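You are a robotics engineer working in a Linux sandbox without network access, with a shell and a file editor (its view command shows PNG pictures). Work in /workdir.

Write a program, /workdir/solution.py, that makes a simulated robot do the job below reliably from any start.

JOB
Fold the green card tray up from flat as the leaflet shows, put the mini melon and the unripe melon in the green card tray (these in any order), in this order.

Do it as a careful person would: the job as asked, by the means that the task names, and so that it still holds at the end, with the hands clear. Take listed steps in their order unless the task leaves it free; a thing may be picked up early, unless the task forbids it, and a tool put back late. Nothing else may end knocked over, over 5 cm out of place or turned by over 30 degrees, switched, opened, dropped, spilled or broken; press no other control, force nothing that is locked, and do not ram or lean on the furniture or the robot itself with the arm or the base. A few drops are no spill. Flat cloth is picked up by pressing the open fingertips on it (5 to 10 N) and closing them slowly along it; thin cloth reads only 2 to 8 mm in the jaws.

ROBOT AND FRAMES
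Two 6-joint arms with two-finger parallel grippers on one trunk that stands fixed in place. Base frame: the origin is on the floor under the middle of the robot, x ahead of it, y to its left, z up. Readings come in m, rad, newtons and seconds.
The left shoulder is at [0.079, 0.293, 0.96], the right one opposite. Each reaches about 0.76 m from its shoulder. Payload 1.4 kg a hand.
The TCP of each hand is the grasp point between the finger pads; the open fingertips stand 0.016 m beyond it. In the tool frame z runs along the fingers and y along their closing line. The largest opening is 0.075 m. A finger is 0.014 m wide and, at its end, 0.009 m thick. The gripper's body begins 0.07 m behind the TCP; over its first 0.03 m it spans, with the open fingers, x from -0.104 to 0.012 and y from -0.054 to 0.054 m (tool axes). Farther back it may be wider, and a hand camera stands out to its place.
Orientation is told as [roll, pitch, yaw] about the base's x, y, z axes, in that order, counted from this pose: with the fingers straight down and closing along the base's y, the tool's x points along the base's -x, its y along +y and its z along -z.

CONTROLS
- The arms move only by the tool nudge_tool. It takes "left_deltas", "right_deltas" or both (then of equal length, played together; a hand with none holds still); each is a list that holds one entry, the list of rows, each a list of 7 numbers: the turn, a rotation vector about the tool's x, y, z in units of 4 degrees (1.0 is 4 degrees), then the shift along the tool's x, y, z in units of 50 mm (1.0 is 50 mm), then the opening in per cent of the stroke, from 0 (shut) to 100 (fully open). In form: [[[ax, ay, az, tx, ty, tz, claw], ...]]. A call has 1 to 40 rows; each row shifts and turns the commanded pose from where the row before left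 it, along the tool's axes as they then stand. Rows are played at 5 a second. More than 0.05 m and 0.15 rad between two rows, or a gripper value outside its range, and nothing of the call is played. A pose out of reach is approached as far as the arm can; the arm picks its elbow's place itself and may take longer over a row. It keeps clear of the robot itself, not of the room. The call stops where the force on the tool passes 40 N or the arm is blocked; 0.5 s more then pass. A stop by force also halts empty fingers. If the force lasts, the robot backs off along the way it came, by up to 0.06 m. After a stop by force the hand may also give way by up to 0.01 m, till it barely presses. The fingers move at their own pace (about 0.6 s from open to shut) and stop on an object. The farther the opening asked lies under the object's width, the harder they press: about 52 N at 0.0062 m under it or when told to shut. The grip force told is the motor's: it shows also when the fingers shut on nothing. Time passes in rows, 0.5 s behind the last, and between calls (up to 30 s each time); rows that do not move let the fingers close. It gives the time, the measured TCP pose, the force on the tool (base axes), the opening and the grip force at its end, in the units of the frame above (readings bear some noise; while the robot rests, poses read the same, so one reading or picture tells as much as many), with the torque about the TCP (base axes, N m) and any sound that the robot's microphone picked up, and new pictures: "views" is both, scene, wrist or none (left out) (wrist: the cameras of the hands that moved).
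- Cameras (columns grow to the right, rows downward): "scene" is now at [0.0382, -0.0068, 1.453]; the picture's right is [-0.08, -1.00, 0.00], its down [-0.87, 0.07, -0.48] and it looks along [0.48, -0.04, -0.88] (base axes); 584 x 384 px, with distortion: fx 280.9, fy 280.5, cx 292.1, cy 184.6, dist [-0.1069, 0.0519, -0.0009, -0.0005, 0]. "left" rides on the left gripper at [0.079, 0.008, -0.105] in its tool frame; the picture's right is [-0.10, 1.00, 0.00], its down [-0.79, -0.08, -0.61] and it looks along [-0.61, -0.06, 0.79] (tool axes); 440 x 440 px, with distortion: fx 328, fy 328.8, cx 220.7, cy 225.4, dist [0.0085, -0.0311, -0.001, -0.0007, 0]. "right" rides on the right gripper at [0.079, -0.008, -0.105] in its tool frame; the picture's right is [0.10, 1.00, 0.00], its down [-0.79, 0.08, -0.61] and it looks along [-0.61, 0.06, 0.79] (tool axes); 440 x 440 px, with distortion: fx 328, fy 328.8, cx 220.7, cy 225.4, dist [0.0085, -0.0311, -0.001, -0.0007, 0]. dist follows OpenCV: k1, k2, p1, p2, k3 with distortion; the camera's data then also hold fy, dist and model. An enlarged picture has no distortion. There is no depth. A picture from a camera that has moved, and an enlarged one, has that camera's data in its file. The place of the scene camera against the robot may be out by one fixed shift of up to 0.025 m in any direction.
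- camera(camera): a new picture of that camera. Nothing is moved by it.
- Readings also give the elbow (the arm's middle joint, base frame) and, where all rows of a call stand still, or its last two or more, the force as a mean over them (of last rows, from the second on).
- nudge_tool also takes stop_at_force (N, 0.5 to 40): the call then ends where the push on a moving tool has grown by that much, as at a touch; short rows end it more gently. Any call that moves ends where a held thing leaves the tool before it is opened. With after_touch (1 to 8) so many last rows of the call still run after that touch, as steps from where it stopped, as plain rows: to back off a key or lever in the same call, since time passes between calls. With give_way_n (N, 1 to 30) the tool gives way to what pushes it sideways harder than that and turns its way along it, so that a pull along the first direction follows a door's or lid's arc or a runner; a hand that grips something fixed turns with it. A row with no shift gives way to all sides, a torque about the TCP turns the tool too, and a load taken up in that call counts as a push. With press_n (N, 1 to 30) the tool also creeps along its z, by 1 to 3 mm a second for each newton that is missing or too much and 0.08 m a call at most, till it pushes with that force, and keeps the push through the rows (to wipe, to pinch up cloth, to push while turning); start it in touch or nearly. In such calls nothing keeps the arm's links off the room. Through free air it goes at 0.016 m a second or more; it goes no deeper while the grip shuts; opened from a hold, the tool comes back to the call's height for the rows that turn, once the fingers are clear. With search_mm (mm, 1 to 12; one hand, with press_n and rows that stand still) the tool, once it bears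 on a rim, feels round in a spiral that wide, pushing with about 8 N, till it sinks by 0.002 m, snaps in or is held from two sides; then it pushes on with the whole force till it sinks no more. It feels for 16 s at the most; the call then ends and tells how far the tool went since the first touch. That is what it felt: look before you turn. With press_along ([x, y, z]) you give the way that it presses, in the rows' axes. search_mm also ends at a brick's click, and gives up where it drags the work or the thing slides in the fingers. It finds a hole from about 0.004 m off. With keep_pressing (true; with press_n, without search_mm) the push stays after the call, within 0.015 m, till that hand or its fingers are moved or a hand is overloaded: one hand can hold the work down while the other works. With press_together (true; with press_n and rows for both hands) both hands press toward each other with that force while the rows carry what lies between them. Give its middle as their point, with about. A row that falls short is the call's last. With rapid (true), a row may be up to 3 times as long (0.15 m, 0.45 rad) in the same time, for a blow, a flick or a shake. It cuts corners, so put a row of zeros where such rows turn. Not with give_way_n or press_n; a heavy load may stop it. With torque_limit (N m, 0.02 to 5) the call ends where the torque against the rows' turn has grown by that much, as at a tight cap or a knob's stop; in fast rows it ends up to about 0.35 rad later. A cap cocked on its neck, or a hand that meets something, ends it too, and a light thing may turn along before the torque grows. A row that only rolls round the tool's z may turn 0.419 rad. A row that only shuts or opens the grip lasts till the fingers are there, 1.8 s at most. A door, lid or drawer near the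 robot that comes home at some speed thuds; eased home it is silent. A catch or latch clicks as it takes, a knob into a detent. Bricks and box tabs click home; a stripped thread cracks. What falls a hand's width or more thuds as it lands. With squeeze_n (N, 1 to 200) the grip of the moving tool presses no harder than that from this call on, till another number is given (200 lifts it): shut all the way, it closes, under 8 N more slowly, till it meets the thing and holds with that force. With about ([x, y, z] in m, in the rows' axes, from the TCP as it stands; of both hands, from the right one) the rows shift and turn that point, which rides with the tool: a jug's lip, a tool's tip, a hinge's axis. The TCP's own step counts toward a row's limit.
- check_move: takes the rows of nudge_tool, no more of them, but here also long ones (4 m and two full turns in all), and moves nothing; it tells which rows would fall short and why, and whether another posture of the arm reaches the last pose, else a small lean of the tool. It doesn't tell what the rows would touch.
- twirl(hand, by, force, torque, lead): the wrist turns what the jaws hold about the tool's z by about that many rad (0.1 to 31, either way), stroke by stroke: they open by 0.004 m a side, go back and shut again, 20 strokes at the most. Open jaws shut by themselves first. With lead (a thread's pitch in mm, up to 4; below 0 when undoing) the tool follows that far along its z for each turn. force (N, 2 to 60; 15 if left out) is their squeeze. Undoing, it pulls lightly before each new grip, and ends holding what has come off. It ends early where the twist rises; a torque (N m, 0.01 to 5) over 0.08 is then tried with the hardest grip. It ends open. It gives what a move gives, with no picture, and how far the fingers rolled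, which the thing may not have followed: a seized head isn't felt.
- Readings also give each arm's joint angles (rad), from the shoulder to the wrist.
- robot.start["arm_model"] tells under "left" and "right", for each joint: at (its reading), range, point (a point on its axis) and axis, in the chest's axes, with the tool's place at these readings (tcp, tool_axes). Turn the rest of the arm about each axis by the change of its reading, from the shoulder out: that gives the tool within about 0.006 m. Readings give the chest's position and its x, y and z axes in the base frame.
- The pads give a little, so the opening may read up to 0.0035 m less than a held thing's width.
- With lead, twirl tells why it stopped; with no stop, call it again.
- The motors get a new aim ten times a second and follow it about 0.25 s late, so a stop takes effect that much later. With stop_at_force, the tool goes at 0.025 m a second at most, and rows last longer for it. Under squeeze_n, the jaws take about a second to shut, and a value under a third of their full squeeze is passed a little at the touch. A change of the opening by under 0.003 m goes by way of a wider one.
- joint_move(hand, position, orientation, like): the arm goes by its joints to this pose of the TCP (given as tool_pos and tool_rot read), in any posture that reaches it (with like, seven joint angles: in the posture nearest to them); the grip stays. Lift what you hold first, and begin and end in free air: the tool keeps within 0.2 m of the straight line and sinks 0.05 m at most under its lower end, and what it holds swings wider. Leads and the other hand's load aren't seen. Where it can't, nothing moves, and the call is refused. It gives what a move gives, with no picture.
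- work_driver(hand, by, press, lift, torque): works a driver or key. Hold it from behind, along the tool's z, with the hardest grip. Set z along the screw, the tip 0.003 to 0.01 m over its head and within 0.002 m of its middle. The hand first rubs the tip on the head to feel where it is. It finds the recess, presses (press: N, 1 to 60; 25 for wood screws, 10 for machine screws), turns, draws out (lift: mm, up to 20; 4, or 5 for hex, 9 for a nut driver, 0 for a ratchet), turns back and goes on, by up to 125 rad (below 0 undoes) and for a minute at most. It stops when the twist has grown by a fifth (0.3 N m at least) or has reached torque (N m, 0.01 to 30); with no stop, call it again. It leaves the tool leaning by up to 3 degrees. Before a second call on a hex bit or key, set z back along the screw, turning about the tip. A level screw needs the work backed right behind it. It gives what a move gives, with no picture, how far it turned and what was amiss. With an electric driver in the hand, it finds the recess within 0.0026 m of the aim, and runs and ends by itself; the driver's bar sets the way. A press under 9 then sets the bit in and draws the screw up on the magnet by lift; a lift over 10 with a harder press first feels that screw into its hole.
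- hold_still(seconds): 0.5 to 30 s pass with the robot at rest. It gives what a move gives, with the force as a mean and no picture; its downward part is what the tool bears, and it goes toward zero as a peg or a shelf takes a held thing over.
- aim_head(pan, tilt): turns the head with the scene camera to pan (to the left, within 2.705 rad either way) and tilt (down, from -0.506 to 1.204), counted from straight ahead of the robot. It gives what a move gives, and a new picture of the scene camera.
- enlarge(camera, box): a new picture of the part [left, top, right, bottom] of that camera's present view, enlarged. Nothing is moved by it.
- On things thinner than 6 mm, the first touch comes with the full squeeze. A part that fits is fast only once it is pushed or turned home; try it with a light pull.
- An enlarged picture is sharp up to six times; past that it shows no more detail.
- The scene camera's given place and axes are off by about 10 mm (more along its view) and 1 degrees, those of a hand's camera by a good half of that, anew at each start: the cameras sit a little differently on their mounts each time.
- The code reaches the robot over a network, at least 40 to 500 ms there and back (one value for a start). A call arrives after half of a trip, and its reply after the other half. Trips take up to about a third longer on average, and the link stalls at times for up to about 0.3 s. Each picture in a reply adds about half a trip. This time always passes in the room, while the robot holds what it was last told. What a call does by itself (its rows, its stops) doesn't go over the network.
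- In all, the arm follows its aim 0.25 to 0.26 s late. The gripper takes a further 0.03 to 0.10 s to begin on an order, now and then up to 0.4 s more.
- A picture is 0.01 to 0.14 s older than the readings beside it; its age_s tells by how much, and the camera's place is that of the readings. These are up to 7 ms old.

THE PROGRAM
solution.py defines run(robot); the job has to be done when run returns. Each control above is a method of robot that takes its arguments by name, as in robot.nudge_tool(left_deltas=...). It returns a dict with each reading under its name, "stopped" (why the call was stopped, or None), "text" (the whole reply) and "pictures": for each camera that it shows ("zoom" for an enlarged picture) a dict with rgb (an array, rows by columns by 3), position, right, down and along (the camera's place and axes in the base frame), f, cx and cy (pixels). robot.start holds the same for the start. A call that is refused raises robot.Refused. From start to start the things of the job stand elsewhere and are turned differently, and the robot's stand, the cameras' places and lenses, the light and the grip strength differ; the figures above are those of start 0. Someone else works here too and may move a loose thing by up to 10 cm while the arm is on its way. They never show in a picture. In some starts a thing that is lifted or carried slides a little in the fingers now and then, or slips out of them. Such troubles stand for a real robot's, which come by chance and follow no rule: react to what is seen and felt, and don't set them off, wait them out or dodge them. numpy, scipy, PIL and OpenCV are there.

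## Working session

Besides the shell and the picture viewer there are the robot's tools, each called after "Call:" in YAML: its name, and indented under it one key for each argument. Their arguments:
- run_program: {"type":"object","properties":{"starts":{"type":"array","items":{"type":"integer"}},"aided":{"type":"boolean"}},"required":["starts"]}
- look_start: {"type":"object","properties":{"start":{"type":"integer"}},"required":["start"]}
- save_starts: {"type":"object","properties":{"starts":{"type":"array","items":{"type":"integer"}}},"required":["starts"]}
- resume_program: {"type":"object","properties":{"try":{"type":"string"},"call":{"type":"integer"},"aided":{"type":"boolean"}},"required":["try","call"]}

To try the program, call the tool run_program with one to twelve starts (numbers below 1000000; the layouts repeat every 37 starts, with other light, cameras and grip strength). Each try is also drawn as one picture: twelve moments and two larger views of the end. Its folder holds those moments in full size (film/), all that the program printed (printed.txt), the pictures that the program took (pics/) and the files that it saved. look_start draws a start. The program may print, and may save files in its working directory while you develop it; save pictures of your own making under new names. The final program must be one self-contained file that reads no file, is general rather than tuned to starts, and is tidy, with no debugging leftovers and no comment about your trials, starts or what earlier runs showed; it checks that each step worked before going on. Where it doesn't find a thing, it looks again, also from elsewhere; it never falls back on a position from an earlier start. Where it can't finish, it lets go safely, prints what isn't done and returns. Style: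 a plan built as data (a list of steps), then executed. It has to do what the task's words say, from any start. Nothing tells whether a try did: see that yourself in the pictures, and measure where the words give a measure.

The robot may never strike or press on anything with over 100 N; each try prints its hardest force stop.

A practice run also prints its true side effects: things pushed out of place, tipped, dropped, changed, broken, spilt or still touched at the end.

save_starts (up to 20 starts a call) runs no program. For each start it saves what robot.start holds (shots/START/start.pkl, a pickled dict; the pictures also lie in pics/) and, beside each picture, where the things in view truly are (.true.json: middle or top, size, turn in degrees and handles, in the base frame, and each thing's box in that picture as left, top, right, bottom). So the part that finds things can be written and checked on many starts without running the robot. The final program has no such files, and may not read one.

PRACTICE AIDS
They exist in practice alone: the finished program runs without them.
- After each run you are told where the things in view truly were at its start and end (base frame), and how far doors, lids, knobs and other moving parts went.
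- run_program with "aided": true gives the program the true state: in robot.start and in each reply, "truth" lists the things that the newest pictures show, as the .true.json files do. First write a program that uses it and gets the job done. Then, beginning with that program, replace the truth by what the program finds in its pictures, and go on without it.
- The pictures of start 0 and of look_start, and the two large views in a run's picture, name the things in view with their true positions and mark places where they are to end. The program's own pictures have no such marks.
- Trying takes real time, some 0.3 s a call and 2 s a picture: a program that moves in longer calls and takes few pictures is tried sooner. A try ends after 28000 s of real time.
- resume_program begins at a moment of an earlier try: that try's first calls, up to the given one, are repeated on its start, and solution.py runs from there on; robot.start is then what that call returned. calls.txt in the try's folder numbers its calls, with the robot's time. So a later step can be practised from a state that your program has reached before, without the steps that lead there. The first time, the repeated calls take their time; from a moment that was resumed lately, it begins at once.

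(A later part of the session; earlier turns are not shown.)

View /workdir/v/a.png

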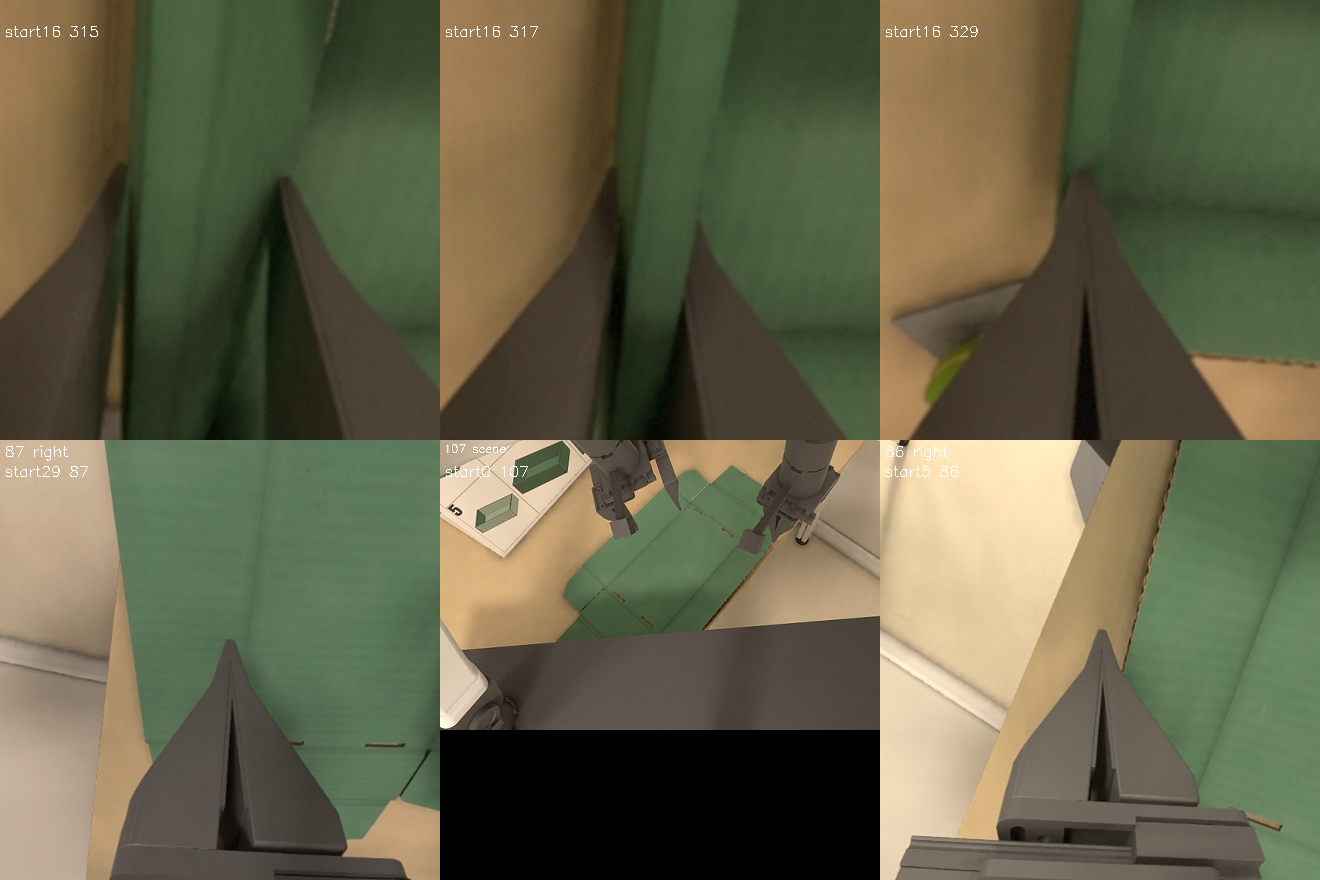

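```bash
cd /workdir; cat src/a_arm.py src/b_tray.py src/c_rig.py
```

```text
"""Folds a roll-end card tray up from its flat blank and puts two melons into it."""
from collections import Counter
from contextlib import suppress
from dataclasses import dataclass, field, replace
from functools import partial
from itertools import islice, product
from typing import Callable

import cv2
import numpy as np
from scipy.optimize import least_squares
from scipy.spatial.transform import Rotation

# ------------------------------------------------------------------ geometry
# Vectors lie along an array's last axis, so most functions here take one item or many.

UP = np.array([0.0, 0.0, 1.0])
TOOL_DOWN = np.diag([-1.0, 1.0, -1.0])
TABLE = 0.740


class StepFailed(Exception):
    """A step could not be carried out."""


def each(values):
    """Numbers, made ready to scale as many vectors."""
    return np.asarray(values)[..., None]


def dot(a, b):
    return (a * b).sum(-1)


def length(v):
    return np.linalg.norm(v, axis=-1)


def unit(v):
    return v / each(length(v))


def turn(vector):
    """Rotation matrix of a rotation vector."""
    return cv2.Rodrigues(np.asarray(vector, float))[0]


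def turn_vector(matrix):
    return Rotation.from_matrix(matrix).as_rotvec()


def heading(angle):
    return np.stack([np.cos(angle), np.sin(angle), np.zeros_like(angle)], -1)


def axes(z, x):
    """Tool axes with the fingers along z and the camera's side as near to x as can be."""
    z = unit(z)
    x = unit(x - z * each(dot(x, z)))
    return np.stack([x, np.cross(z, x), z], -1)


# ------------------------------------------------------------------ the arms

ARMS = ("left", "right")
OTHER = {"left": "right", "right": "left"}
MIRROR = {"left": -1, "right": 1}
ARM_BASE = {"left": np.array([0.06, 0.3, 0.96]), "right": np.array([0.06, -0.3, 0.96])}
SHOULDER, UPPER_ARM, FOREARM, WRIST, ELBOW_BEND = 0.02, 0.264, 0.2523, 0.0741, 0.24
WRIST_TO_TCP = np.array([0.0441, 0.0, 0.1662])
JOINT_LOW = np.array([-2.583, -1.536, ELBOW_BEND + 0.1, -1.536, 0.035, -2.01])
JOINT_HIGH = np.array([3.019, 2.059, 3.054, 1.536, 3.107, 2.01])
JOINT_STIFFNESS = np.array([200.0, 200.0, 200.0, 20.0, 20.0, 20.0])
FINGERTIP = np.array([0.0, 0.0, 0.016])
FINGER_WIDTH, FINGER_THICKNESS, FULL_OPENING = 0.014, 0.009, 0.075


@dataclass
class Pose:
    """Place and axes of a hand's TCP, and the opening of its jaws."""
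    p: np.ndarray
    R: np.ndarray
    opening: float = 0.0

    def shifted(self, by):
        return Pose(self.p + by, self.R, self.opening)

    def opened(self, opening):
        return Pose(self.p, self.R, opening)

    @property
    def tip(self):
        return self.p + self.R @ FINGERTIP


def joints_for(arm, pose):
    """The six joint angles that give a pose; not numbers where it is too far."""
    wrist = pose.p - pose.R @ WRIST_TO_TCP - ARM_BASE[arm]
    swing = np.arctan2(wrist[..., 1], wrist[..., 0])
    out, z = heading(swing), pose.R[..., 2]
    yaw = np.arcsin(np.clip(dot(z, heading(swing + np.pi / 2)), -1, 1))
    pitch = np.arctan2(dot(z, out), z[..., 2]) % (2 * np.pi)
    ahead = dot(wrist, out) - SHOULDER - WRIST * np.sin(pitch)
    above = wrist[..., 2] - WRIST * np.cos(pitch)
    cosine = (ahead ** 2 + above ** 2 - UPPER_ARM ** 2 - FOREARM ** 2) / (2 * UPPER_ARM * FOREARM)
    elbow = np.arccos(np.where(np.abs(cosine) <= 1, cosine, np.nan))
    shoulder = np.arctan2(ahead, above) - np.arctan2(FOREARM * np.sin(elbow), UPPER_ARM + FOREARM * cosine)
    unrolled = out * each(np.cos(pitch)) - UP * each(np.sin(pitch))
    roll = np.arctan2(-dot(unrolled, pose.R[..., 1]), dot(unrolled, pose.R[..., 0]))
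    m = MIRROR[arm]
    return np.stack([m * swing, shoulder, elbow + ELBOW_BEND, pitch - shoulder - elbow - ELBOW_BEND,
                     np.pi / 2 - m * yaw, m * roll], -1)


def joint_room(q):
    """How far the nearest joint is from the end of its range."""
    return np.nan_to_num(np.minimum(q - JOINT_LOW, JOINT_HIGH - q).min(-1), nan=-1.0)


def chain(arm, q, opening=0.0):
    """The pose at these joint angles, with a point on each joint's axis and the axes."""
    m, q = MIRROR[arm], np.moveaxis(q, -1, 0)
    out, side = heading(m * q[0]), heading(m * q[0] + np.pi / 2)

    def link(angle):
        return out * each(np.sin(angle)) + UP * each(np.cos(angle))

    pitch, yaw, roll = q[1] + q[2] + q[3], each(m * (np.pi / 2 - q[4])), each(m * q[5])
    shoulder = ARM_BASE[arm] + SHOULDER * out
    elbow = shoulder + UPPER_ARM * link(q[1])
    wrist = elbow + FOREARM * link(q[1] + q[2] - ELBOW_BEND)
    centre = wrist + WRIST * link(pitch)
    unrolled, z = link(pitch + np.pi / 2), link(pitch) * np.cos(yaw) + side * np.sin(yaw)
    R = axes(z, unrolled * np.cos(roll) + np.cross(z, unrolled) * np.sin(roll))
    return (Pose(centre + R @ WRIST_TO_TCP, R, opening),
            np.stack([shoulder - SHOULDER * out, shoulder, elbow, wrist, centre, centre]),
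            np.stack([m * np.cross(out, side), side, side, side, m * unrolled, m * z]))


def pushing_joints(arm, pose, force):
    """The aim under which the soft joints hold this pose and push with the fingertips."""
    q = joints_for(arm, pose)
    _, points, directions = chain(arm, q)
    return q + np.moveaxis(dot(directions, np.cross(pose.tip - points, force)), 0, -1) / JOINT_STIFFNESS


def pushing(arm, pose, force):
    q = pushing_joints(arm, pose, force)
    return pose if np.isnan(q).any() else chain(arm, q, pose.opening)[0]


def raised(arm, q, height):
    """Joint angles on the way up till the fingertips are this high: straight up, else by the shoulder alone."""
    way, pose = [q], chain(arm, q)[0]
    while pose.tip[2] < height and len(way) < 12:
        q = joints_for(arm, pose.shifted(UP * 0.025))
        way.append(q if joint_room(q) > 0.05 else way[-1] - [0, 0.05, 0, 0, 0, 0])
        pose = chain(arm, way[-1])[0]
    return way


def joint_way(corners):
    """Joint angles in small steps along straight lines between the corners."""
    way = [corners[0]]
    for a, b in zip(corners, corners[1:]):
        count = int(np.ceil(np.abs((b - a) / [0.08, 0.08, 0.1, 0.12, 0.12, 0.13]).max()))
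        way += [a + (b - a) * (k + 1) / count for k in range(count)]
    return np.array(way)


def ball_row(start, end, radius, count):
    centres = np.linspace(start, end, count, axis=-2)
    return np.concatenate([centres, np.full_like(centres[..., :1], radius)], -1)


FINGER_BALLS = np.vstack([ball_row((0, 0.0045, 0.010), (0, 0.0045, -0.012), 0.007, 3),
                          ball_row((-0.008, 0.0085, -0.025), (-0.008, 0.0135, -0.06), 0.014, 3),
                          ball_row((-0.02, 0.0075, -0.018), (-0.09, 0.0135, -0.06), 0.012, 5)])
HAND_BALLS = np.vstack([FINGER_BALLS, FINGER_BALLS * [1, -1, 1, 1],
                        *(ball_row((-0.089, y, -0.085), (-0.003, y, -0.085), 0.017, 5) for y in (-0.039, 0, 0.039)),
                        ball_row((0.02, 0, -0.1), (0.06, 0, -0.105), 0.008, 4), [[0.083, 0, -0.11, 0.02]],
                        ball_row((-0.044, 0, -0.11), (-0.044, 0, -0.166), 0.036, 3)])
FINGERS_END, HAND_END = 2 * len(FINGER_BALLS), len(HAND_BALLS)
BALL_SIDES = np.sign(HAND_BALLS[:, 1]) * (np.arange(HAND_END) < FINGERS_END)


def arm_balls(arm, q, opening):
    """Balls (x, y, z, radius) that fill the arm: first the fingers, then the hand's body and the links."""
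    pose, (_, shoulder, elbow, wrist, centre, _), directions = chain(arm, q)
    local = HAND_BALLS[:, :3] + each(each(opening) * BALL_SIDES) * [0, 0.5, 0]
    hand = pose.p[..., None, :] + local @ np.swapaxes(pose.R, -1, -2)
    along = unit(wrist - elbow)
    knee = elbow + 0.06 * (along * np.sin(ELBOW_BEND) + np.cross(along, directions[1]) * np.cos(ELBOW_BEND))
    return np.concatenate([np.concatenate([hand, np.ones_like(hand[..., :1]) * HAND_BALLS[:, 3:]], -1),
                           ball_row(centre, centre - 0.045 * MIRROR[arm] * directions[4], 0.036, 2),
                           ball_row(centre, wrist, 0.04, 3), ball_row(wrist, knee, 0.036, 8),
                           ball_row(knee, elbow, 0.045, 2), ball_row(elbow, shoulder, 0.04, 7)], -2)


def gap_between(a, b):
    """The least gap of each set of balls in a to the set b."""
    square = each(dot(a[..., :3], a[..., :3])) + dot(b[:, :3], b[:, :3]) - 2 * a[..., :3] @ b[:, :3].T
    return (np.sqrt(np.maximum(square, 0)) - a[..., 3:] - b[:, 3]).min((-2, -1))


def touching(point, R, lead, thickness):
    """The pose in which a fingertip this thick reaches down to a point's height and, along lead, just up to it."""
    below, ahead = (each(np.abs(way @ R[..., :2]) @ [FINGER_WIDTH / 2, thickness / 2]) for way in (UP, lead))
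    return Pose(point - R @ FINGERTIP + UP * below - lead * ahead, R, np.zeros(R.shape[:-2]))


# ------------------------------------------------------------------ the tray
# Tray axes: u along its length, v across, h up. A side is -1 or +1 along u (an end) or v (a long wall).

CARD = 0.003
SIDES = (-1, 1)
HALF_LENGTH, HALF_WIDTH, EAR_HINGE = 0.1233, 0.069, 0.120
WALL, OUTER, STRIP, INNER = 0.0634, 0.063, 0.0068, 0.0595
EAR_OUTLINE = np.array([(0, 0.0025), (0.062, 0.0025), (0.062, 0.047), (0.039, 0.059), (0, 0.0617)])
KEPT_SHARE = 0.6  # of the angle to which a crease is held for a while
CREASES = ([("wall", s) for s in SIDES] + [("ear", e, s) for e in SIDES for s in SIDES]
           + [(name, e) for name in ("outer", "inner") for e in SIDES])


def rectangle(depth, half_width):
    return np.array([(0, -half_width), (depth, -half_width), (depth, half_width), (0, half_width)])


@dataclass
class Tray:
    """Place of the tray and the angle of each crease; "inner" is the sum of an end wall's two top creases."""
    x: float
    y: float
    yaw: float
    angles: dict = field(default_factory=lambda: dict.fromkeys(CREASES, 0.0))

    @classmethod
    def of(cls, numbers):
        return cls(*numbers[:3], dict(zip(CREASES, numbers[3:])))

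    def numbers(self):
        return np.array([self.x, self.y, self.yaw, *(self.angles[crease] for crease in CREASES)])

    def way(self, u, v, h=0.0):
        c, s = np.cos(self.yaw), np.sin(self.yaw)
        return np.array([c * u - s * v, s * u + c * v, h])

    def at(self, u, v, h=0.0):
        return self.way(u, v, h) + [self.x, self.y, TABLE]

    def local(self, point):
        d = point - self.at(0, 0)
        return np.array([d @ self.way(1, 0), d @ self.way(0, 1), d[2]])

    def folded(self, changes):
        return Tray(self.x, self.y, self.yaw, {**self.angles, **changes})

    def degrees(self, *crease):
        return np.degrees(self.angles[crease])

    def distance_to(self, other):
        """About how far the corners of the floor lie from the other's."""
        return np.hypot(self.x - other.x, self.y - other.y) + 0.12 * abs(self.yaw - other.yaw)

    def toward(self, goal, share):
        here = np.array([self.x, self.y, self.yaw])
        return Tray(*here + share * (np.array([goal.x, goal.y, goal.yaw]) - here), self.angles)

    def panels(self):
        """For each panel: a point on its hinge, the way away from the hinge, the way along it, and its outline."""
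        found = {"floor": (self.at(-HALF_LENGTH, 0, CARD / 2), self.way(1, 0), self.way(0, 1),
                           rectangle(2 * HALF_LENGTH, HALF_WIDTH))}
        for s in SIDES:
            angle = self.angles["wall", s]
            rising, inward = self.way(0, s * np.cos(angle), np.sin(angle)), self.way(0, -s * np.sin(angle), np.cos(angle))
            hinge = self.at(0, s * HALF_WIDTH, CARD / 2)
            found["wall", s] = hinge, rising, self.way(1, 0), rectangle(WALL, EAR_HINGE)
            for e in SIDES:
                angle = self.angles["ear", e, s]
                found["ear", e, s] = (hinge + self.way(e * EAR_HINGE, 0),
                                      self.way(e, 0) * np.cos(angle) + inward * np.sin(angle), rising, EAR_OUTLINE)
        for e in SIDES:
            hinge, angle = self.at(e * HALF_LENGTH, 0, CARD / 2), self.angles["outer", e]
            for name, depth, half in (("outer", OUTER, 0.0705), ("strip", STRIP, 0.0645), ("inner", INNER, 0.0645)):
                rising = self.way(e * np.cos(angle), 0, np.sin(angle))
                found[name, e] = hinge, rising, self.way(0, 1), rectangle(depth, half)
                hinge, angle = hinge + depth * rising, angle + self.angles["inner", e] / 2
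        return found

    def corners(self):
        return np.vstack([hinge + outline @ [rising, along] for hinge, rising, along, outline in self.panels().values()])

    def room_for(self, balls, ignoring=()):
        """Each ball's gap to the nearest panel that is not ignored."""
        gaps = []
        for name, (hinge, rising, along, outline) in self.panels().items():
            if name not in ignoring:
                local = (balls[..., :3] - hinge) @ np.column_stack([rising, along, np.cross(rising, along)])
                gaps.append(length(local - np.clip(local, [*outline.min(0), 0], [*outline.max(0), 0])))
        return np.min(gaps, 0) - balls[..., 3] - CARD / 2


HANDY_PLACE = Tray(0.42, 0.03, np.radians(-80))  # where both arms reach all round the tray


# ------------------------------------------------------------------ the robot

ROW_SHIFT, ROW_TURN, ROWS_A_CALL = 0.045, 0.135, 40


def numbers(values):
    return [float(value) for value in values]


class Rig:
    """The robot, its newest readings, and the pose that each hand was last told."""

    def __init__(self, robot):
        self.robot, self.reply, self.clicks = robot, robot.start, 0
        self.told = {arm: self.pose(arm) for arm in ARMS}
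        self.unsure = set(ARMS)

    def pose(self, arm):
        R = Rotation.from_euler("xyz", self.reply[arm + "_tool_rot"]).as_matrix() @ TOOL_DOWN
        return Pose(np.array(self.reply[arm + "_tool_pos"]), R, self.reply[arm + "_gripper_width"])

    def joints(self, arm):
        return np.delete(self.reply[arm + "_joint angles"], 2)

    def balls(self, arm):
        return arm_balls(arm, self.joints(arm), self.pose(arm).opening)

    def call(self, control, **arguments):
        try:
            self.reply = {**self.reply, "stopped": None, "heard": "", **getattr(self.robot, control)(**arguments)}
        except self.robot.Refused as refusal:
            raise StepFailed(f"{control} was refused: {refusal}") from None
        self.clicks += str(self.reply["heard"]).count("click")
        return self.reply

    def play(self, arm, goals, step=ROW_SHIFT, **options):
        """Takes a hand through the poses in straight lines, and tells whether it was stopped."""
        poses = [self.told[arm]]
        for goal in goals:
            start = poses[-1]
            shift, spin = goal.p - start.p, turn_vector(start.R.T @ goal.R)
            count = int(np.ceil(max(np.linalg.norm(shift) / step, np.linalg.norm(spin) / ROW_TURN, 1)))
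            poses += [Pose(start.p + t * shift, start.R @ turn(t * spin), start.opening + t * (goal.opening - start.opening))
                      for t in np.arange(1, count + 1) / count]
        rows = [numbers([*turn_vector(a.R.T @ b.R) / np.radians(4), *a.R.T @ (b.p - a.p) / 0.05,
                         np.clip(100 * b.opening / FULL_OPENING, 0, 100)]) for a, b in zip(poses, poses[1:])]
        for first in range(0, len(rows), ROWS_A_CALL):
            if self.call("nudge_tool", **{arm + "_deltas": [rows[first:first + ROWS_A_CALL]]}, **options)["stopped"]:
                self.told[arm] = self.pose(arm).opened(poses[min(first + ROWS_A_CALL, len(rows))].opening)
                self.unsure.update(ARMS)
                return True
        self.told[arm] = poses[-1]
        return False

    def move(self, arm, goals, step=ROW_SHIFT, **options):
        """The same, for a way on which nothing should stop the hand."""
        if self.play(arm, goals, step, **options):
            raise StepFailed(f"the {arm} hand was stopped: {self.reply['stopped']}")

    def astray(self, arm):
        """Whether a hand in free air is off its aim, as after rows that the robot left out."""
        pose, told = self.pose(arm), self.told[arm]
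        return length(pose.p - told.p) > 0.008 or length(turn_vector(pose.R.T @ told.R)) > 0.05

    def resettle(self, arm):
        """After a stop or a press the robot's own aim for the hand is not known; this sets it anew, in free air."""
        if arm in self.unsure or self.astray(arm):
            pose = self.pose(arm).opened(self.told[arm].opening)
            self.call("joint_move", hand=arm, position=numbers(pose.p), like=self.reply[arm + "_joint angles"],
                      orientation=numbers(Rotation.from_matrix(pose.R @ TOOL_DOWN).as_euler("xyz")))
            self.told[arm] = pose
            self.unsure.discard(arm)

    def touch_down(self, arm, pose, above=0.004):
        """Lowers a hand toward a pose and on, till it no longer follows; gives the height of the touch, if any.

        The force reading is too rough for a light touch, the position reading is not.
        """
        self.move(arm, [pose.shifted(UP * above)], step=0.01)
        for depth in np.arange(0.008 - above, 0.016, 0.005):
            told, height = self.told[arm].p[2], self.pose(arm).p[2]
            self.move(arm, [pose.shifted(-UP * depth)], step=0.005)
            if height - self.pose(arm).p[2] < 0.6 * (told - self.told[arm].p[2]):
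                return self.pose(arm).p[2] + 0.25 * (self.pose(arm).p[2] - self.told[arm].p[2] - 0.0015)
        return None

    def bear_down(self, arm, force):
        """A hand that touches presses straight down, and keeps on pressing till it is moved."""
        self.play(arm, [self.told[arm]] * 8, press_n=force, keep_pressing=True, press_along=numbers(-self.told[arm].R[2]))
        self.told[arm] = self.pose(arm).opened(self.told[arm].opening)
        self.unsure.add(arm)

    def wait(self, seconds):
        self.call("hold_still", seconds=seconds)
```

```bash
cd /workdir; cat src/d_plan.py
```

```text
# ------------------------------------------------------------------ strokes, and postures for them

DEPTH = 0.015  # how far a fingertip reaches past the edge of the card that it pushes
ARM_GAP = 0.04  # by the balls; any nearer and the robot holds its arms apart
SHOULDER_PLATE = np.array([[-0.2, -0.45, 0.84], [0.165, 0.45, 0.895]])
MELON_LONG, MELON_WIDE = 0.0395, 0.027  # half axes
EAR_AIM = 158
NO_SHIFT = [(np.zeros(3), 0)]
LEADING_ROLLS = [(90, 0), (120, 0.1), (150, 0.1), (180, 0), (210, 0.1), (240, 0.1), (270, 0)]


@dataclass
class Waypoint:
    """Where the shut fingertips meet the card, the way they lead, and their push on it."""
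    point: np.ndarray
    lead: np.ndarray = field(default_factory=lambda: np.zeros(3))
    force: np.ndarray = field(default_factory=lambda: np.zeros(3))

    def pose(self, R):
        return touching(self.point, R, self.lead, 2 * FINGER_THICKNESS)


@dataclass
class Pinch(Waypoint):
    """The same for one finger, while the other stands so far outward, to back a wall from outside."""
    span: float = 0.0

    def pose(self, R):
        finger, outward = touching(self.point, R, self.lead, FINGER_THICKNESS), -self.lead
        across = R[..., 1] * each(np.sign(R[..., 1] @ outward))
        pad = finger.tip + across * FINGER_THICKNESS / 2
        corner = FINGER_WIDTH / 2 * np.abs(R[..., 0] @ outward) + DEPTH * np.maximum(R[..., 2] @ outward, 0)
        opening = np.clip((self.span + corner - (pad - self.point) @ outward) / (across @ outward), 0, FULL_OPENING)
        return Pose(finger.p + across * each(FINGER_THICKNESS + opening) / 2, R, opening)


@dataclass
class Grip(Waypoint):
    """The jaws round a point, or so far short of it; what they hold has turned by spin since the stroke began."""
    opening: float = 0.0
    short: float = 0.0
    spin: float = 0.0

    def pose(self, R):
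        R = turn(UP * self.spin) @ R
        return Pose(self.point - R[..., 2] * self.short, R, np.full(R.shape[:-2], self.opening))


@dataclass
class Grasp(Grip):
    """The same round a melon with this long axis. A lower finger passes close by it, to keep off the ground."""
    axis: np.ndarray = None

    def pose(self, R):
        width = 2 * np.sqrt(MELON_WIDE ** 2 + (MELON_LONG ** 2 - MELON_WIDE ** 2) * (R[..., 1] @ self.axis) ** 2)
        bias = np.maximum((self.opening - width) / 2 - 0.005, 0) * np.clip(R[..., 2, 1] / 0.6, -1, 1)
        return Pose(super().pose(R).p + R[..., 1] * each(bias), R, np.maximum(self.opening, width))


@dataclass
class Stroke:
    """One push on a panel, and the ways to set the hand for it, each a list of (choice, cost).

    Shifts move the whole path; leans tilt the top of the hand outward and sideways; rolls turn its camera
    side from outward, in degrees. The hand keeps clear of the trays, but for the panels that it touches.
    The toll is a further cost, of the tool's axes.
    """
    path: list
    outward: np.ndarray
    shifts: list
    back_leans: list
    side_leans: list
    rolls: list
    trays: list
    touches: tuple = ()
    margin: float = 0.002
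    toll: Callable = lambda R: 0

    def options(self):
        choices = list(product(self.shifts, self.back_leans, self.side_leans, self.rolls))
        shift, back, side, roll = (np.array([choice[k][0] for choice in choices]) for k in range(4))
        along, roll = np.cross(UP, self.outward), each(np.radians(roll))
        R = axes(-UP - each(back) * self.outward - each(side) * along, self.outward * np.cos(roll) + along * np.sin(roll))
        return R, shift, np.array([sum(cost for _, cost in choice) for choice in choices], float) + self.toll(R)


@dataclass
class Posture:
    """An arm's way to do a stroke: the tool's axes, and the shift of the path."""
    arm: str
    R: np.ndarray
    shift: np.ndarray
    path: list

    def shifted(self, by):
        return replace(self, shift=self.shift + by)

    def pose(self, index):
        return self.path[index].pose(self.R).shifted(self.shift)

    def ends(self):
        return [self.pose(0), self.pose(-1)]

    def aims(self):
        return [pushing(self.arm, self.pose(index), way.force) for index, way in enumerate(self.path)]


def both_ways(*choices):
    return sorted({(s * value, cost) for value, cost in choices for s in SIDES})


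def along_hinge(outward, *choices):
    return [(np.cross(UP, outward) * place, cost) for place, cost in both_ways(*choices)]


def hold_down(tray, spots, toward, trays):
    """The holding hand presses on the floor, best pointing a little toward the other hand's push."""
    return Stroke([Waypoint(tray.at(0, 0, CARD))], -toward, [(tray.way(u, v), 0) for u, v in spots],
                  [(0.22, 0), (0.1, 0.5), (-0.05, 1.2)], both_ways((0, 0), (0.15, 0.3)),
                  [(roll, 0) for roll in range(0, 360, 30)], trays, margin=0.016)


def wall_hold(tray, side, trays):
    spots = [(u, -v * side) for u in (-0.085, -0.045, 0.0, 0.045, 0.085) for v in (0.0, 0.025)]
    return hold_down(tray, spots, tray.way(0, side), trays)


def end_hold(tray, end, trays):
    return hold_down(tray, [(-end * u, 0) for u in (0, 0.04, 0.08)], tray.way(end, 0), trays)


def floor_drag(tray, goal):
    """The fingertips on the floor slide the flat tray; the soft wrist trails by some way, and cannot turn it."""
    way = goal.at(0, 0) - tray.at(0, 0)
    path = [Waypoint(tray.at(0, 0, CARD) + t * (way + 0.02 * unit(way))) for t in np.linspace(0, 1, 5)]
    leans = both_ways((0, 0), (0.14, 0.2), (0.27, 0.6))
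    return Stroke(path, unit(way), [(tray.way(u, 0), abs(u) * 4) for u in (-0.08, -0.04, 0, 0.04, 0.08)], leans, leans,
                  [(roll, 0) for roll in range(0, 360, 45)], [])


def wall_carry(tray, goal, side):
    """The jaws on a standing wall slide and turn the tray; they lean inward, which leaves the crease as it is."""
    path = [Grip(tray.toward(goal, t).at(0, side * HALF_WIDTH, WALL - 0.006), spin=t * (goal.yaw - tray.yaw), opening=0.04)
            for t in np.linspace(0, 1, 9)]
    return Stroke(path, tray.way(0, side), NO_SHIFT, [(-0.08, 0), (-0.16, 0.4)], both_ways((0, 0), (0.2, 0.1), (0.4, 0.4)),
                  [(90, 0), (270, 0)], [])


def edge_lift(tray, crease):
    """The first lift of a flat panel. The fingertips press level on its cut edge, about as hard as would
    buckle it, so that little friction is needed to carry the edge up."""
    kind, side = crease
    if kind == "wall":
        outward, hinge, reach, presses, top = tray.way(0, side), tray.at(0, side * HALF_WIDTH), WALL, [12, 12.5, 12, 9], 50
        shifts, touches = along_hinge(outward, (0, 0), (0.025, 0), (0.05, 0), (0.08, 0)), (crease,)
    else:
        outward, hinge, reach, presses, top = tray.way(side, 0), tray.at(side * HALF_LENGTH, 0), OUTER + STRIP + INNER, [9, 5, 4, 4], 40
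        shifts, touches = along_hinge(outward, (0, 0)), (("inner", side), ("outer", side))
    path = [Waypoint(hinge + reach * outward * np.cos(a) + UP * (reach * np.sin(a) - np.interp(a, [0.3, 1.0], [0, 0.008])), -outward,
                     UP * np.interp(a, [0, 0.15], [0, 1.5]) - outward * np.interp(a, [0, 0.35, 0.6, 1.0], presses))
            for a in np.radians(np.linspace(0, top, 13))]
    return Stroke(path, outward, shifts, [(-0.1, 0), (-0.2, 0.8)], both_ways((0, 0), (0.13, 0.2), (0.26, 0.6)),
                  [(90, 0), (270, 0)], [tray], touches)


def wall_fold(tray, side):
    """A long wall is pushed up and on over, nearly onto the floor."""
    outward, hinge, first, path = tray.way(0, side), tray.at(0, side * HALF_WIDTH), tray.angles["wall", side], []
    for a in np.linspace(first, np.radians(158), 22):
        if a < np.pi / 2:
            out, height = WALL * np.cos(a) + CARD / 2 * np.sin(a), max(0.0, WALL * np.sin(a) - 0.014)
        else:
            radius = WALL - 0.0155
            out, height = radius * np.cos(a) + CARD / 2 * np.sin(a), radius * np.sin(a) + CARD / 2 * (1 - np.cos(a))
        edgewise, across = np.interp(a, [0.6, 1.2], [7, 0]), np.interp(a - first, [0, 0.3], [0, 7])
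        force = UP * (across * np.cos(a) - edgewise * np.sin(a)) - outward * (edgewise * np.cos(a) + across * np.sin(a))
        path.append(Waypoint(hinge + outward * out + UP * height, -outward, force))
    return Stroke(path, outward, along_hinge(outward, (0, 0), (0.035, 0), (0.07, 0), (0.1, 0.2)),
                  [(0.08, 0), (-0.05, 0.4), (-0.18, 1.2)], both_ways((0, 0), (0.2, 0.1), (0.4, 0.5)), LEADING_ROLLS,
                  [tray, tray.folded({("wall", side): np.pi / 2})], (("wall", side), ("ear", -1, side), ("ear", 1, side)))


def ear_path(tray, end, side, last, push):
    """Round an ear's hinge to an angle: at first low and far out, or the wall would tip and dig the ear into the flap."""
    crease, path = ("ear", end, side), []
    first = tray.angles[crease]
    for a in np.linspace(first, last, int(abs(last - first) / 0.14) + 3):
        radius, height = (np.interp(np.degrees(a), [20, 90], values) for values in ([0.05, 0.04], [0.032, 0.047]))
        hinge, away, rising, _ = tray.folded({crease: a}).panels()[crease]
        lead = unit(np.cross(UP, away)) * -end * side * np.sign(last - first)
        path.append(Waypoint(hinge + away * radius + rising * height - lead * CARD / 2, lead, lead * np.interp(abs(a - first), [0, 0.4], [0, push])))
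    return path


def ear_turn(tray, end, side):
    """An ear is taken nearly onto its long wall; one that was there before and sprang back too far is taken farther."""
    angle = np.degrees(tray.angles["ear", end, side])
    last = EAR_AIM if angle < 45 else min(EAR_AIM + (88 - angle) / KEPT_SHARE, 172)
    return Stroke(ear_path(tray, end, side, np.radians(last), 3), tray.way(end, 0), NO_SHIFT, both_ways((0, 0), (0.17, 0.1), (0.34, 0.4)),
                  [(0, 0), (end * side * 0.17, 0.3), (end * side * 0.34, 1.0)], [(180 - end * side * twist, abs(twist - 10) / 40) for twist in (-30, -15, 0, 15, 30, 45)],
                  [tray], (("ear", end, side), ("wall", side)))


def ear_ease(tray, end, side):
    """An ear that stands too far in would catch the inner wall, and is pushed back."""
    return Stroke(ear_path(tray, end, side, min(np.radians(80), tray.angles["ear", end, side] - 0.1), 1), tray.way(end, 0), NO_SHIFT,
                  both_ways((0, 0), (0.17, 0.1), (0.34, 0.4)), both_ways((0, 0), (0.17, 0.3), (0.34, 1.0)), LEADING_ROLLS,
                  [tray], (("ear", end, side), ("wall", side)))


def wall_nudge(tray, side):
    """A long wall that has sagged is pushed upright, till its ears touch the floor."""
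    outward, hinge = tray.way(0, side), tray.at(0, side * HALF_WIDTH, CARD / 2)
    path = [Waypoint(hinge + (WALL - DEPTH) * UP * np.sin(a) + outward * (WALL * np.cos(a) + CARD / 2), -outward, -outward * push)
            for a, push in np.linspace((tray.angles["wall", side], 0), (np.radians(95), 3), 5)]
    return Stroke(path, outward, along_hinge(outward, (0.03, 0), (0.065, 0), (0.1, 0)), both_ways((0, 0), (0.17, 0.1), (0.34, 0.4)),
                  both_ways((0, 0), (0.2, 0.1), (0.4, 0.5)), LEADING_ROLLS, [tray], (("wall", side), ("ear", -1, side), ("ear", 1, side)))


def flap_raise(tray, end):
    """An end flap is pushed up by its free edge until the outer wall stands against the ears."""
    outward, hinge, path = tray.way(end, 0), tray.at(end * HALF_LENGTH, 0), []
    first = np.array([tray.angles["outer", end], tray.angles["inner", end]])
    last = np.array([np.radians(92), max(first[1], np.radians(35))])
    for t in np.linspace(0, 1, 20):
        outer, inner = first + t * (last - first)
        start, rising, _, _ = tray.folded({("outer", end): outer, ("inner", end): inner}).panels()["inner", end]
        edge = start + INNER * rising
        out, height = (edge - hinge) @ outward, edge[2] - TABLE - 0.017
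        if rising @ outward < 0:
            out -= 0.017 * (rising @ outward) / rising[2]
        path.append(Waypoint(hinge + outward * (out + CARD / 2) + UP * max(height, 0.0), -outward,
                             outward * -np.interp(t, [0, 0.15, 0.6], [2, 4.5, 2.5])))
    return Stroke(path, outward, NO_SHIFT, [(0.08, 0), (-0.05, 0.4), (-0.18, 1.2)],
                  both_ways((0, 0), (0.2, 0.1), (0.4, 0.5)), LEADING_ROLLS,
                  [tray, tray.folded({("outer", end): last[0], ("inner", end): last[1]})],
                  (("outer", end), ("strip", end), ("inner", end)))


def flap_roll(tray, end):
    """With open jaws: one finger rolls the inner wall over the ears and most of the way down, the other backs the outer wall."""
    outward, hinge, path = tray.way(end, 0), tray.at(end * HALF_LENGTH, 0), []
    first = tray.angles["outer", end], tray.angles["inner", end]
    standing = np.radians(92), max(first[1], np.radians(35))
    for outer, inner in np.vstack([np.linspace(first, standing, 8, endpoint=False), np.linspace(standing, np.radians([90, 152]), 21)]):
        start, rising, _, _ = tray.folded({("outer", end): outer, ("inner", end): inner}).panels()["inner", end]
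        slope = outer + inner
        face = outward * np.sin(slope) - UP * np.cos(slope)
        point = start + rising * INNER + face * CARD / 2 - (UP if slope < np.pi / 2 else rising) * 0.016
        if slope > np.pi:
            point = point - outward * FINGER_THICKNESS - rising * np.interp(np.degrees(slope), [200, 242], [FINGER_THICKNESS, -0.003])
        span = (hinge - point) @ outward + CARD / 2 + np.interp(slope, np.radians([120, 192, 215]), [0.1, 0.04, 0])
        path.append(Pinch(point, -outward, -face * np.interp(slope, [sum(first), 2.0, 3.3, 3.8], [0, 3, 5, 0]), span))
    return Stroke(path, outward, NO_SHIFT, [(0, 0), (-0.1, 0.6), (0.1, 0.6)], both_ways((0, 0), (0.17, 0.1), (0.34, 0.5)),
                  [(90, 0), (270, 0)], [tray.folded({("outer", end): np.pi / 2, ("inner", end): np.pi})],
                  (("outer", end), ("strip", end), ("inner", end), ("ear", end, -1), ("ear", end, 1)))


def top_press(tray, end):
    """A press on top of a rolled end wall sends its tabs home."""
    path = [Waypoint(tray.at(end * (HALF_LENGTH - 0.004), 0, OUTER + 0.005), force=-UP * force) for force in (0, 6, 12, 18, 18)]
    return Stroke(path, tray.way(end, 0), NO_SHIFT, both_ways((0, 0), (0.1, 0.5)), both_ways((0, 0), (0.17, 0.3)),
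                  [(roll, 0.3 * (roll % 180 == 0)) for roll in range(0, 360, 90)], [])


def melon_grasp(melon, arm, short, like=None):
    """The jaws close across a melon. The hand leans, and stops short of its middle, as far as the reach requires."""
    axis, outward = heading(melon.yaw), unit((melon.centre - ARM_BASE[arm]) * [1, 1, 0])
    path = [Grasp(melon.centre + UP * 0.002, opening=opening, short=short + more, axis=axis)
            for more, opening in (*((more, FULL_OPENING) for more in (0.1, 0.055, 0.028, 0)), (0, 0))]

    def toll(R):
        return (R[..., 1] @ axis / 0.4) ** 2 + (short / 0.012) ** 2 + (0 if like is None else 5 * (3 - (R * like).sum((1, 2))))

    return Stroke(path, outward, NO_SHIFT, [(-np.tan(tilt), tilt ** 2) for tilt in np.radians([0, 12, 22, 30, 36, 41, 45, 48, 51, 54, 57, 60])],
                  both_ways((0, 0), (0.25, 0.1), (0.5, 0.4)), [(roll, 0) for roll in range(0, 360, 12)], [], toll=toll)


def melon_lay(tray, melon, held, cost):
    """A held melon is laid about level, where and as it is to lie."""
    path = [Grip(melon.centre, opening=held.width + 0.014, short=held.short + more) for more in (0.05, 0)]
    leans = [(-np.tan(held.pitch + tilt), toll) for tilt, toll in both_ways((0, 0), (0.2, 0.2), (0.4, 0.7), (0.6, 1.5)) if abs(held.pitch + tilt) < 1.2]
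    return Stroke(path, heading(melon.yaw), [(np.zeros(3), cost)], leans, both_ways((0, 0), (0.2, 0.3)), [(0, 0)], [tray], margin=0.008)


@dataclass
class Held:
    """A melon in the jaws: how far beyond the TCP it is, and the pitch of its long axis from the tool's x toward z."""
    name: str
    arm: str
    width: float
    short: float
    pitch: float


@dataclass
class Leaflet:
    """The leaflet, leaning back from the middle of its foot."""
    foot: np.ndarray
    back: np.ndarray

    def room_for(self, balls):
        d = balls[..., :3] - self.foot
        behind, beside, height = d @ self.back, np.abs(d @ np.cross(UP, self.back)) - 0.21, d[..., 2]
        before = np.maximum.reduce([height * 0.588 - behind * 0.809, height - 0.265, behind - 0.2, -behind])
        return np.where(np.minimum(before, beside) > 0, np.hypot(before, beside), np.maximum(before, beside)) - balls[..., 3]


@dataclass
class Melon:
    """A melon's middle, and the direction of its long axis."""
    centre: np.ndarray
    yaw: float

    def balls(self, count=3):
        along = np.linspace(-1, 1, count)
        radii = MELON_WIDE - 0.0015 * along ** 2
        return np.column_stack([self.centre + each(along * (MELON_LONG - radii[0])) * heading(self.yaw), radii])

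    def room_for(self, balls):
        return np.min([length(balls[..., :3] - own[:3]) - own[3] for own in self.balls()], 0) - balls[..., 3]


@dataclass
class Ground:
    """What a melon lies on, for fingertips that may just graze it."""
    height: float

    def room_for(self, balls):
        return 2 * (balls[..., 2] - balls[..., 3] - self.height)


def room_in_scene(balls, obstacles):
    """The least gap of an arm to the table, the robot's shoulder plate and the things that stand about."""
    body, hand = balls[..., FINGERS_END:, :], balls[..., :HAND_END + 5, :]
    plate = length(hand[..., :3] - np.clip(hand[..., :3], *SHOULDER_PLATE)) - hand[..., 3] - 0.015
    gaps = [body[..., 2] - body[..., 3] - TABLE, plate, *(thing.room_for(balls) for thing in obstacles)]
    return np.min([gap.min(-1) for gap in gaps], 0)


class Postures:
    """All the ways in which an arm can do a stroke, the cheapest first; tight spots add to the cost."""

    def __init__(self, arm, stroke, obstacles):
        R, shift, cost = stroke.options()
        self.arm, self.path = arm, stroke.path
        self.keys = [self.path[i] for i in np.unique(np.linspace(0, len(self.path) - 1, 5).round().astype(int))]
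        poses = [key.pose(R).shifted(shift) for key in self.keys]
        q = np.stack([joints_for(arm, pose) for pose in poses], 1)
        aims = np.stack([pushing_joints(arm, pose, key.force) for pose, key in zip(poses, self.keys)], 1)
        above = np.stack([joints_for(arm, poses[i].shifted(UP * 0.04 - self.keys[i].lead * 0.015)) for i in (0, -1)], 1)
        room = joint_room(np.hstack([q, aims, above])).min(1)
        openings = np.stack([pose.opening for pose in poses], 1)
        R, shift, cost, q, aims, openings, room = (values[room > 0.03] for values in (R, shift, cost, q, aims, openings, room))
        balls = arm_balls(arm, q, openings)
        clear = room_in_scene(balls, obstacles).min(1)
        card = np.ones(len(cost))
        for tray in stroke.trays:
            card = np.minimum(card, tray.room_for(balls[..., :HAND_END, :], ("floor", *stroke.touches)).min((1, 2)))
        cost += 4 * np.maximum(0.25 - room, 0) + 50 * np.maximum(0.03 - clear, 0) + 100 * np.maximum(stroke.margin - card, 0)
        order = [i for i in np.argsort(cost) if clear[i] > 0.008 and card[i] > stroke.margin - 0.006]
        self.R, self.shift, self.cost = R[order], shift[order], cost[order]
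        self.balls = arm_balls(arm, aims[order], openings[order])
        centres, radii = self.balls[..., :3], self.balls[..., 3:]
        self.terms = np.concatenate([self.balls, each(dot(centres, centres)) - radii ** 2, radii ** 0], -1).astype(np.float32)

    def __len__(self):
        return len(self.cost)

    def __getitem__(self, i):
        return Posture(self.arm, self.R[i], self.shift[i], self.path)

    def nearer_than(self, gap, balls, chosen):
        """Which of the chosen postures come nearer than this to the balls; (distance^2 - radii^2) as one product."""
        centres, radii = balls[:, :3], balls[:, 3:] + gap
        terms = np.hstack([-2 * centres, -2 * radii, radii ** 0, each(dot(centres, centres)) - radii ** 2]).astype(np.float32)
        near = terms @ self.terms[chosen].reshape(-1, 6).T
        return near.min(0).reshape(-1, len(self.keys) * len(balls)).min(1) < 0

    def best_beside(self, spot, balls, gap=ARM_GAP, limit=np.inf):
        """(cost, index) of the best posture beside an arm that holds the tray at a spot; twisting it costs."""
        twist = np.max([np.abs(np.cross(key.point + self.shift - spot, key.force)[:, 2]) for key in self.keys], 0)
        cost = self.cost + 3 * twist ** 2
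        chosen = np.flatnonzero(cost < limit)
        chosen = chosen[~self.nearer_than(gap, balls, chosen)]
        cost = cost[chosen] + 0.4 * self.nearer_than(gap + 0.014, balls, chosen)
        return (cost.min(), chosen[cost.argmin()]) if len(chosen) else (np.inf, None)


def plan_hold(holding, stroke, obstacles):
    """The cost of the best way for one arm to hold the tray while the other does a stroke, and that hold."""
    best = np.inf, None
    for arm in ARMS:
        if postures := Postures(arm, stroke, obstacles):
            holds = Postures(OTHER[arm], holding, obstacles)
            for i, cost in enumerate(holds.cost):
                if cost + postures.cost[0] < best[0]:
                    cost += postures.best_beside(holds.path[0].point + holds.shift[i], holds.balls[i, 0], limit=best[0] - cost)[0]
                    if cost < best[0]:
                        best = cost, holds[i]
    return best


def plan_alone(choices, obstacles):
    """The cost of the best of some (arm, stroke) choices, for an arm that works alone, and its posture."""
    options = [postures for arm, stroke in choices if (postures := Postures(arm, stroke, obstacles))]
    return min(((postures.cost[0], postures[0]) for postures in options), key=lambda option: option[0], default=(np.inf, None))
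```

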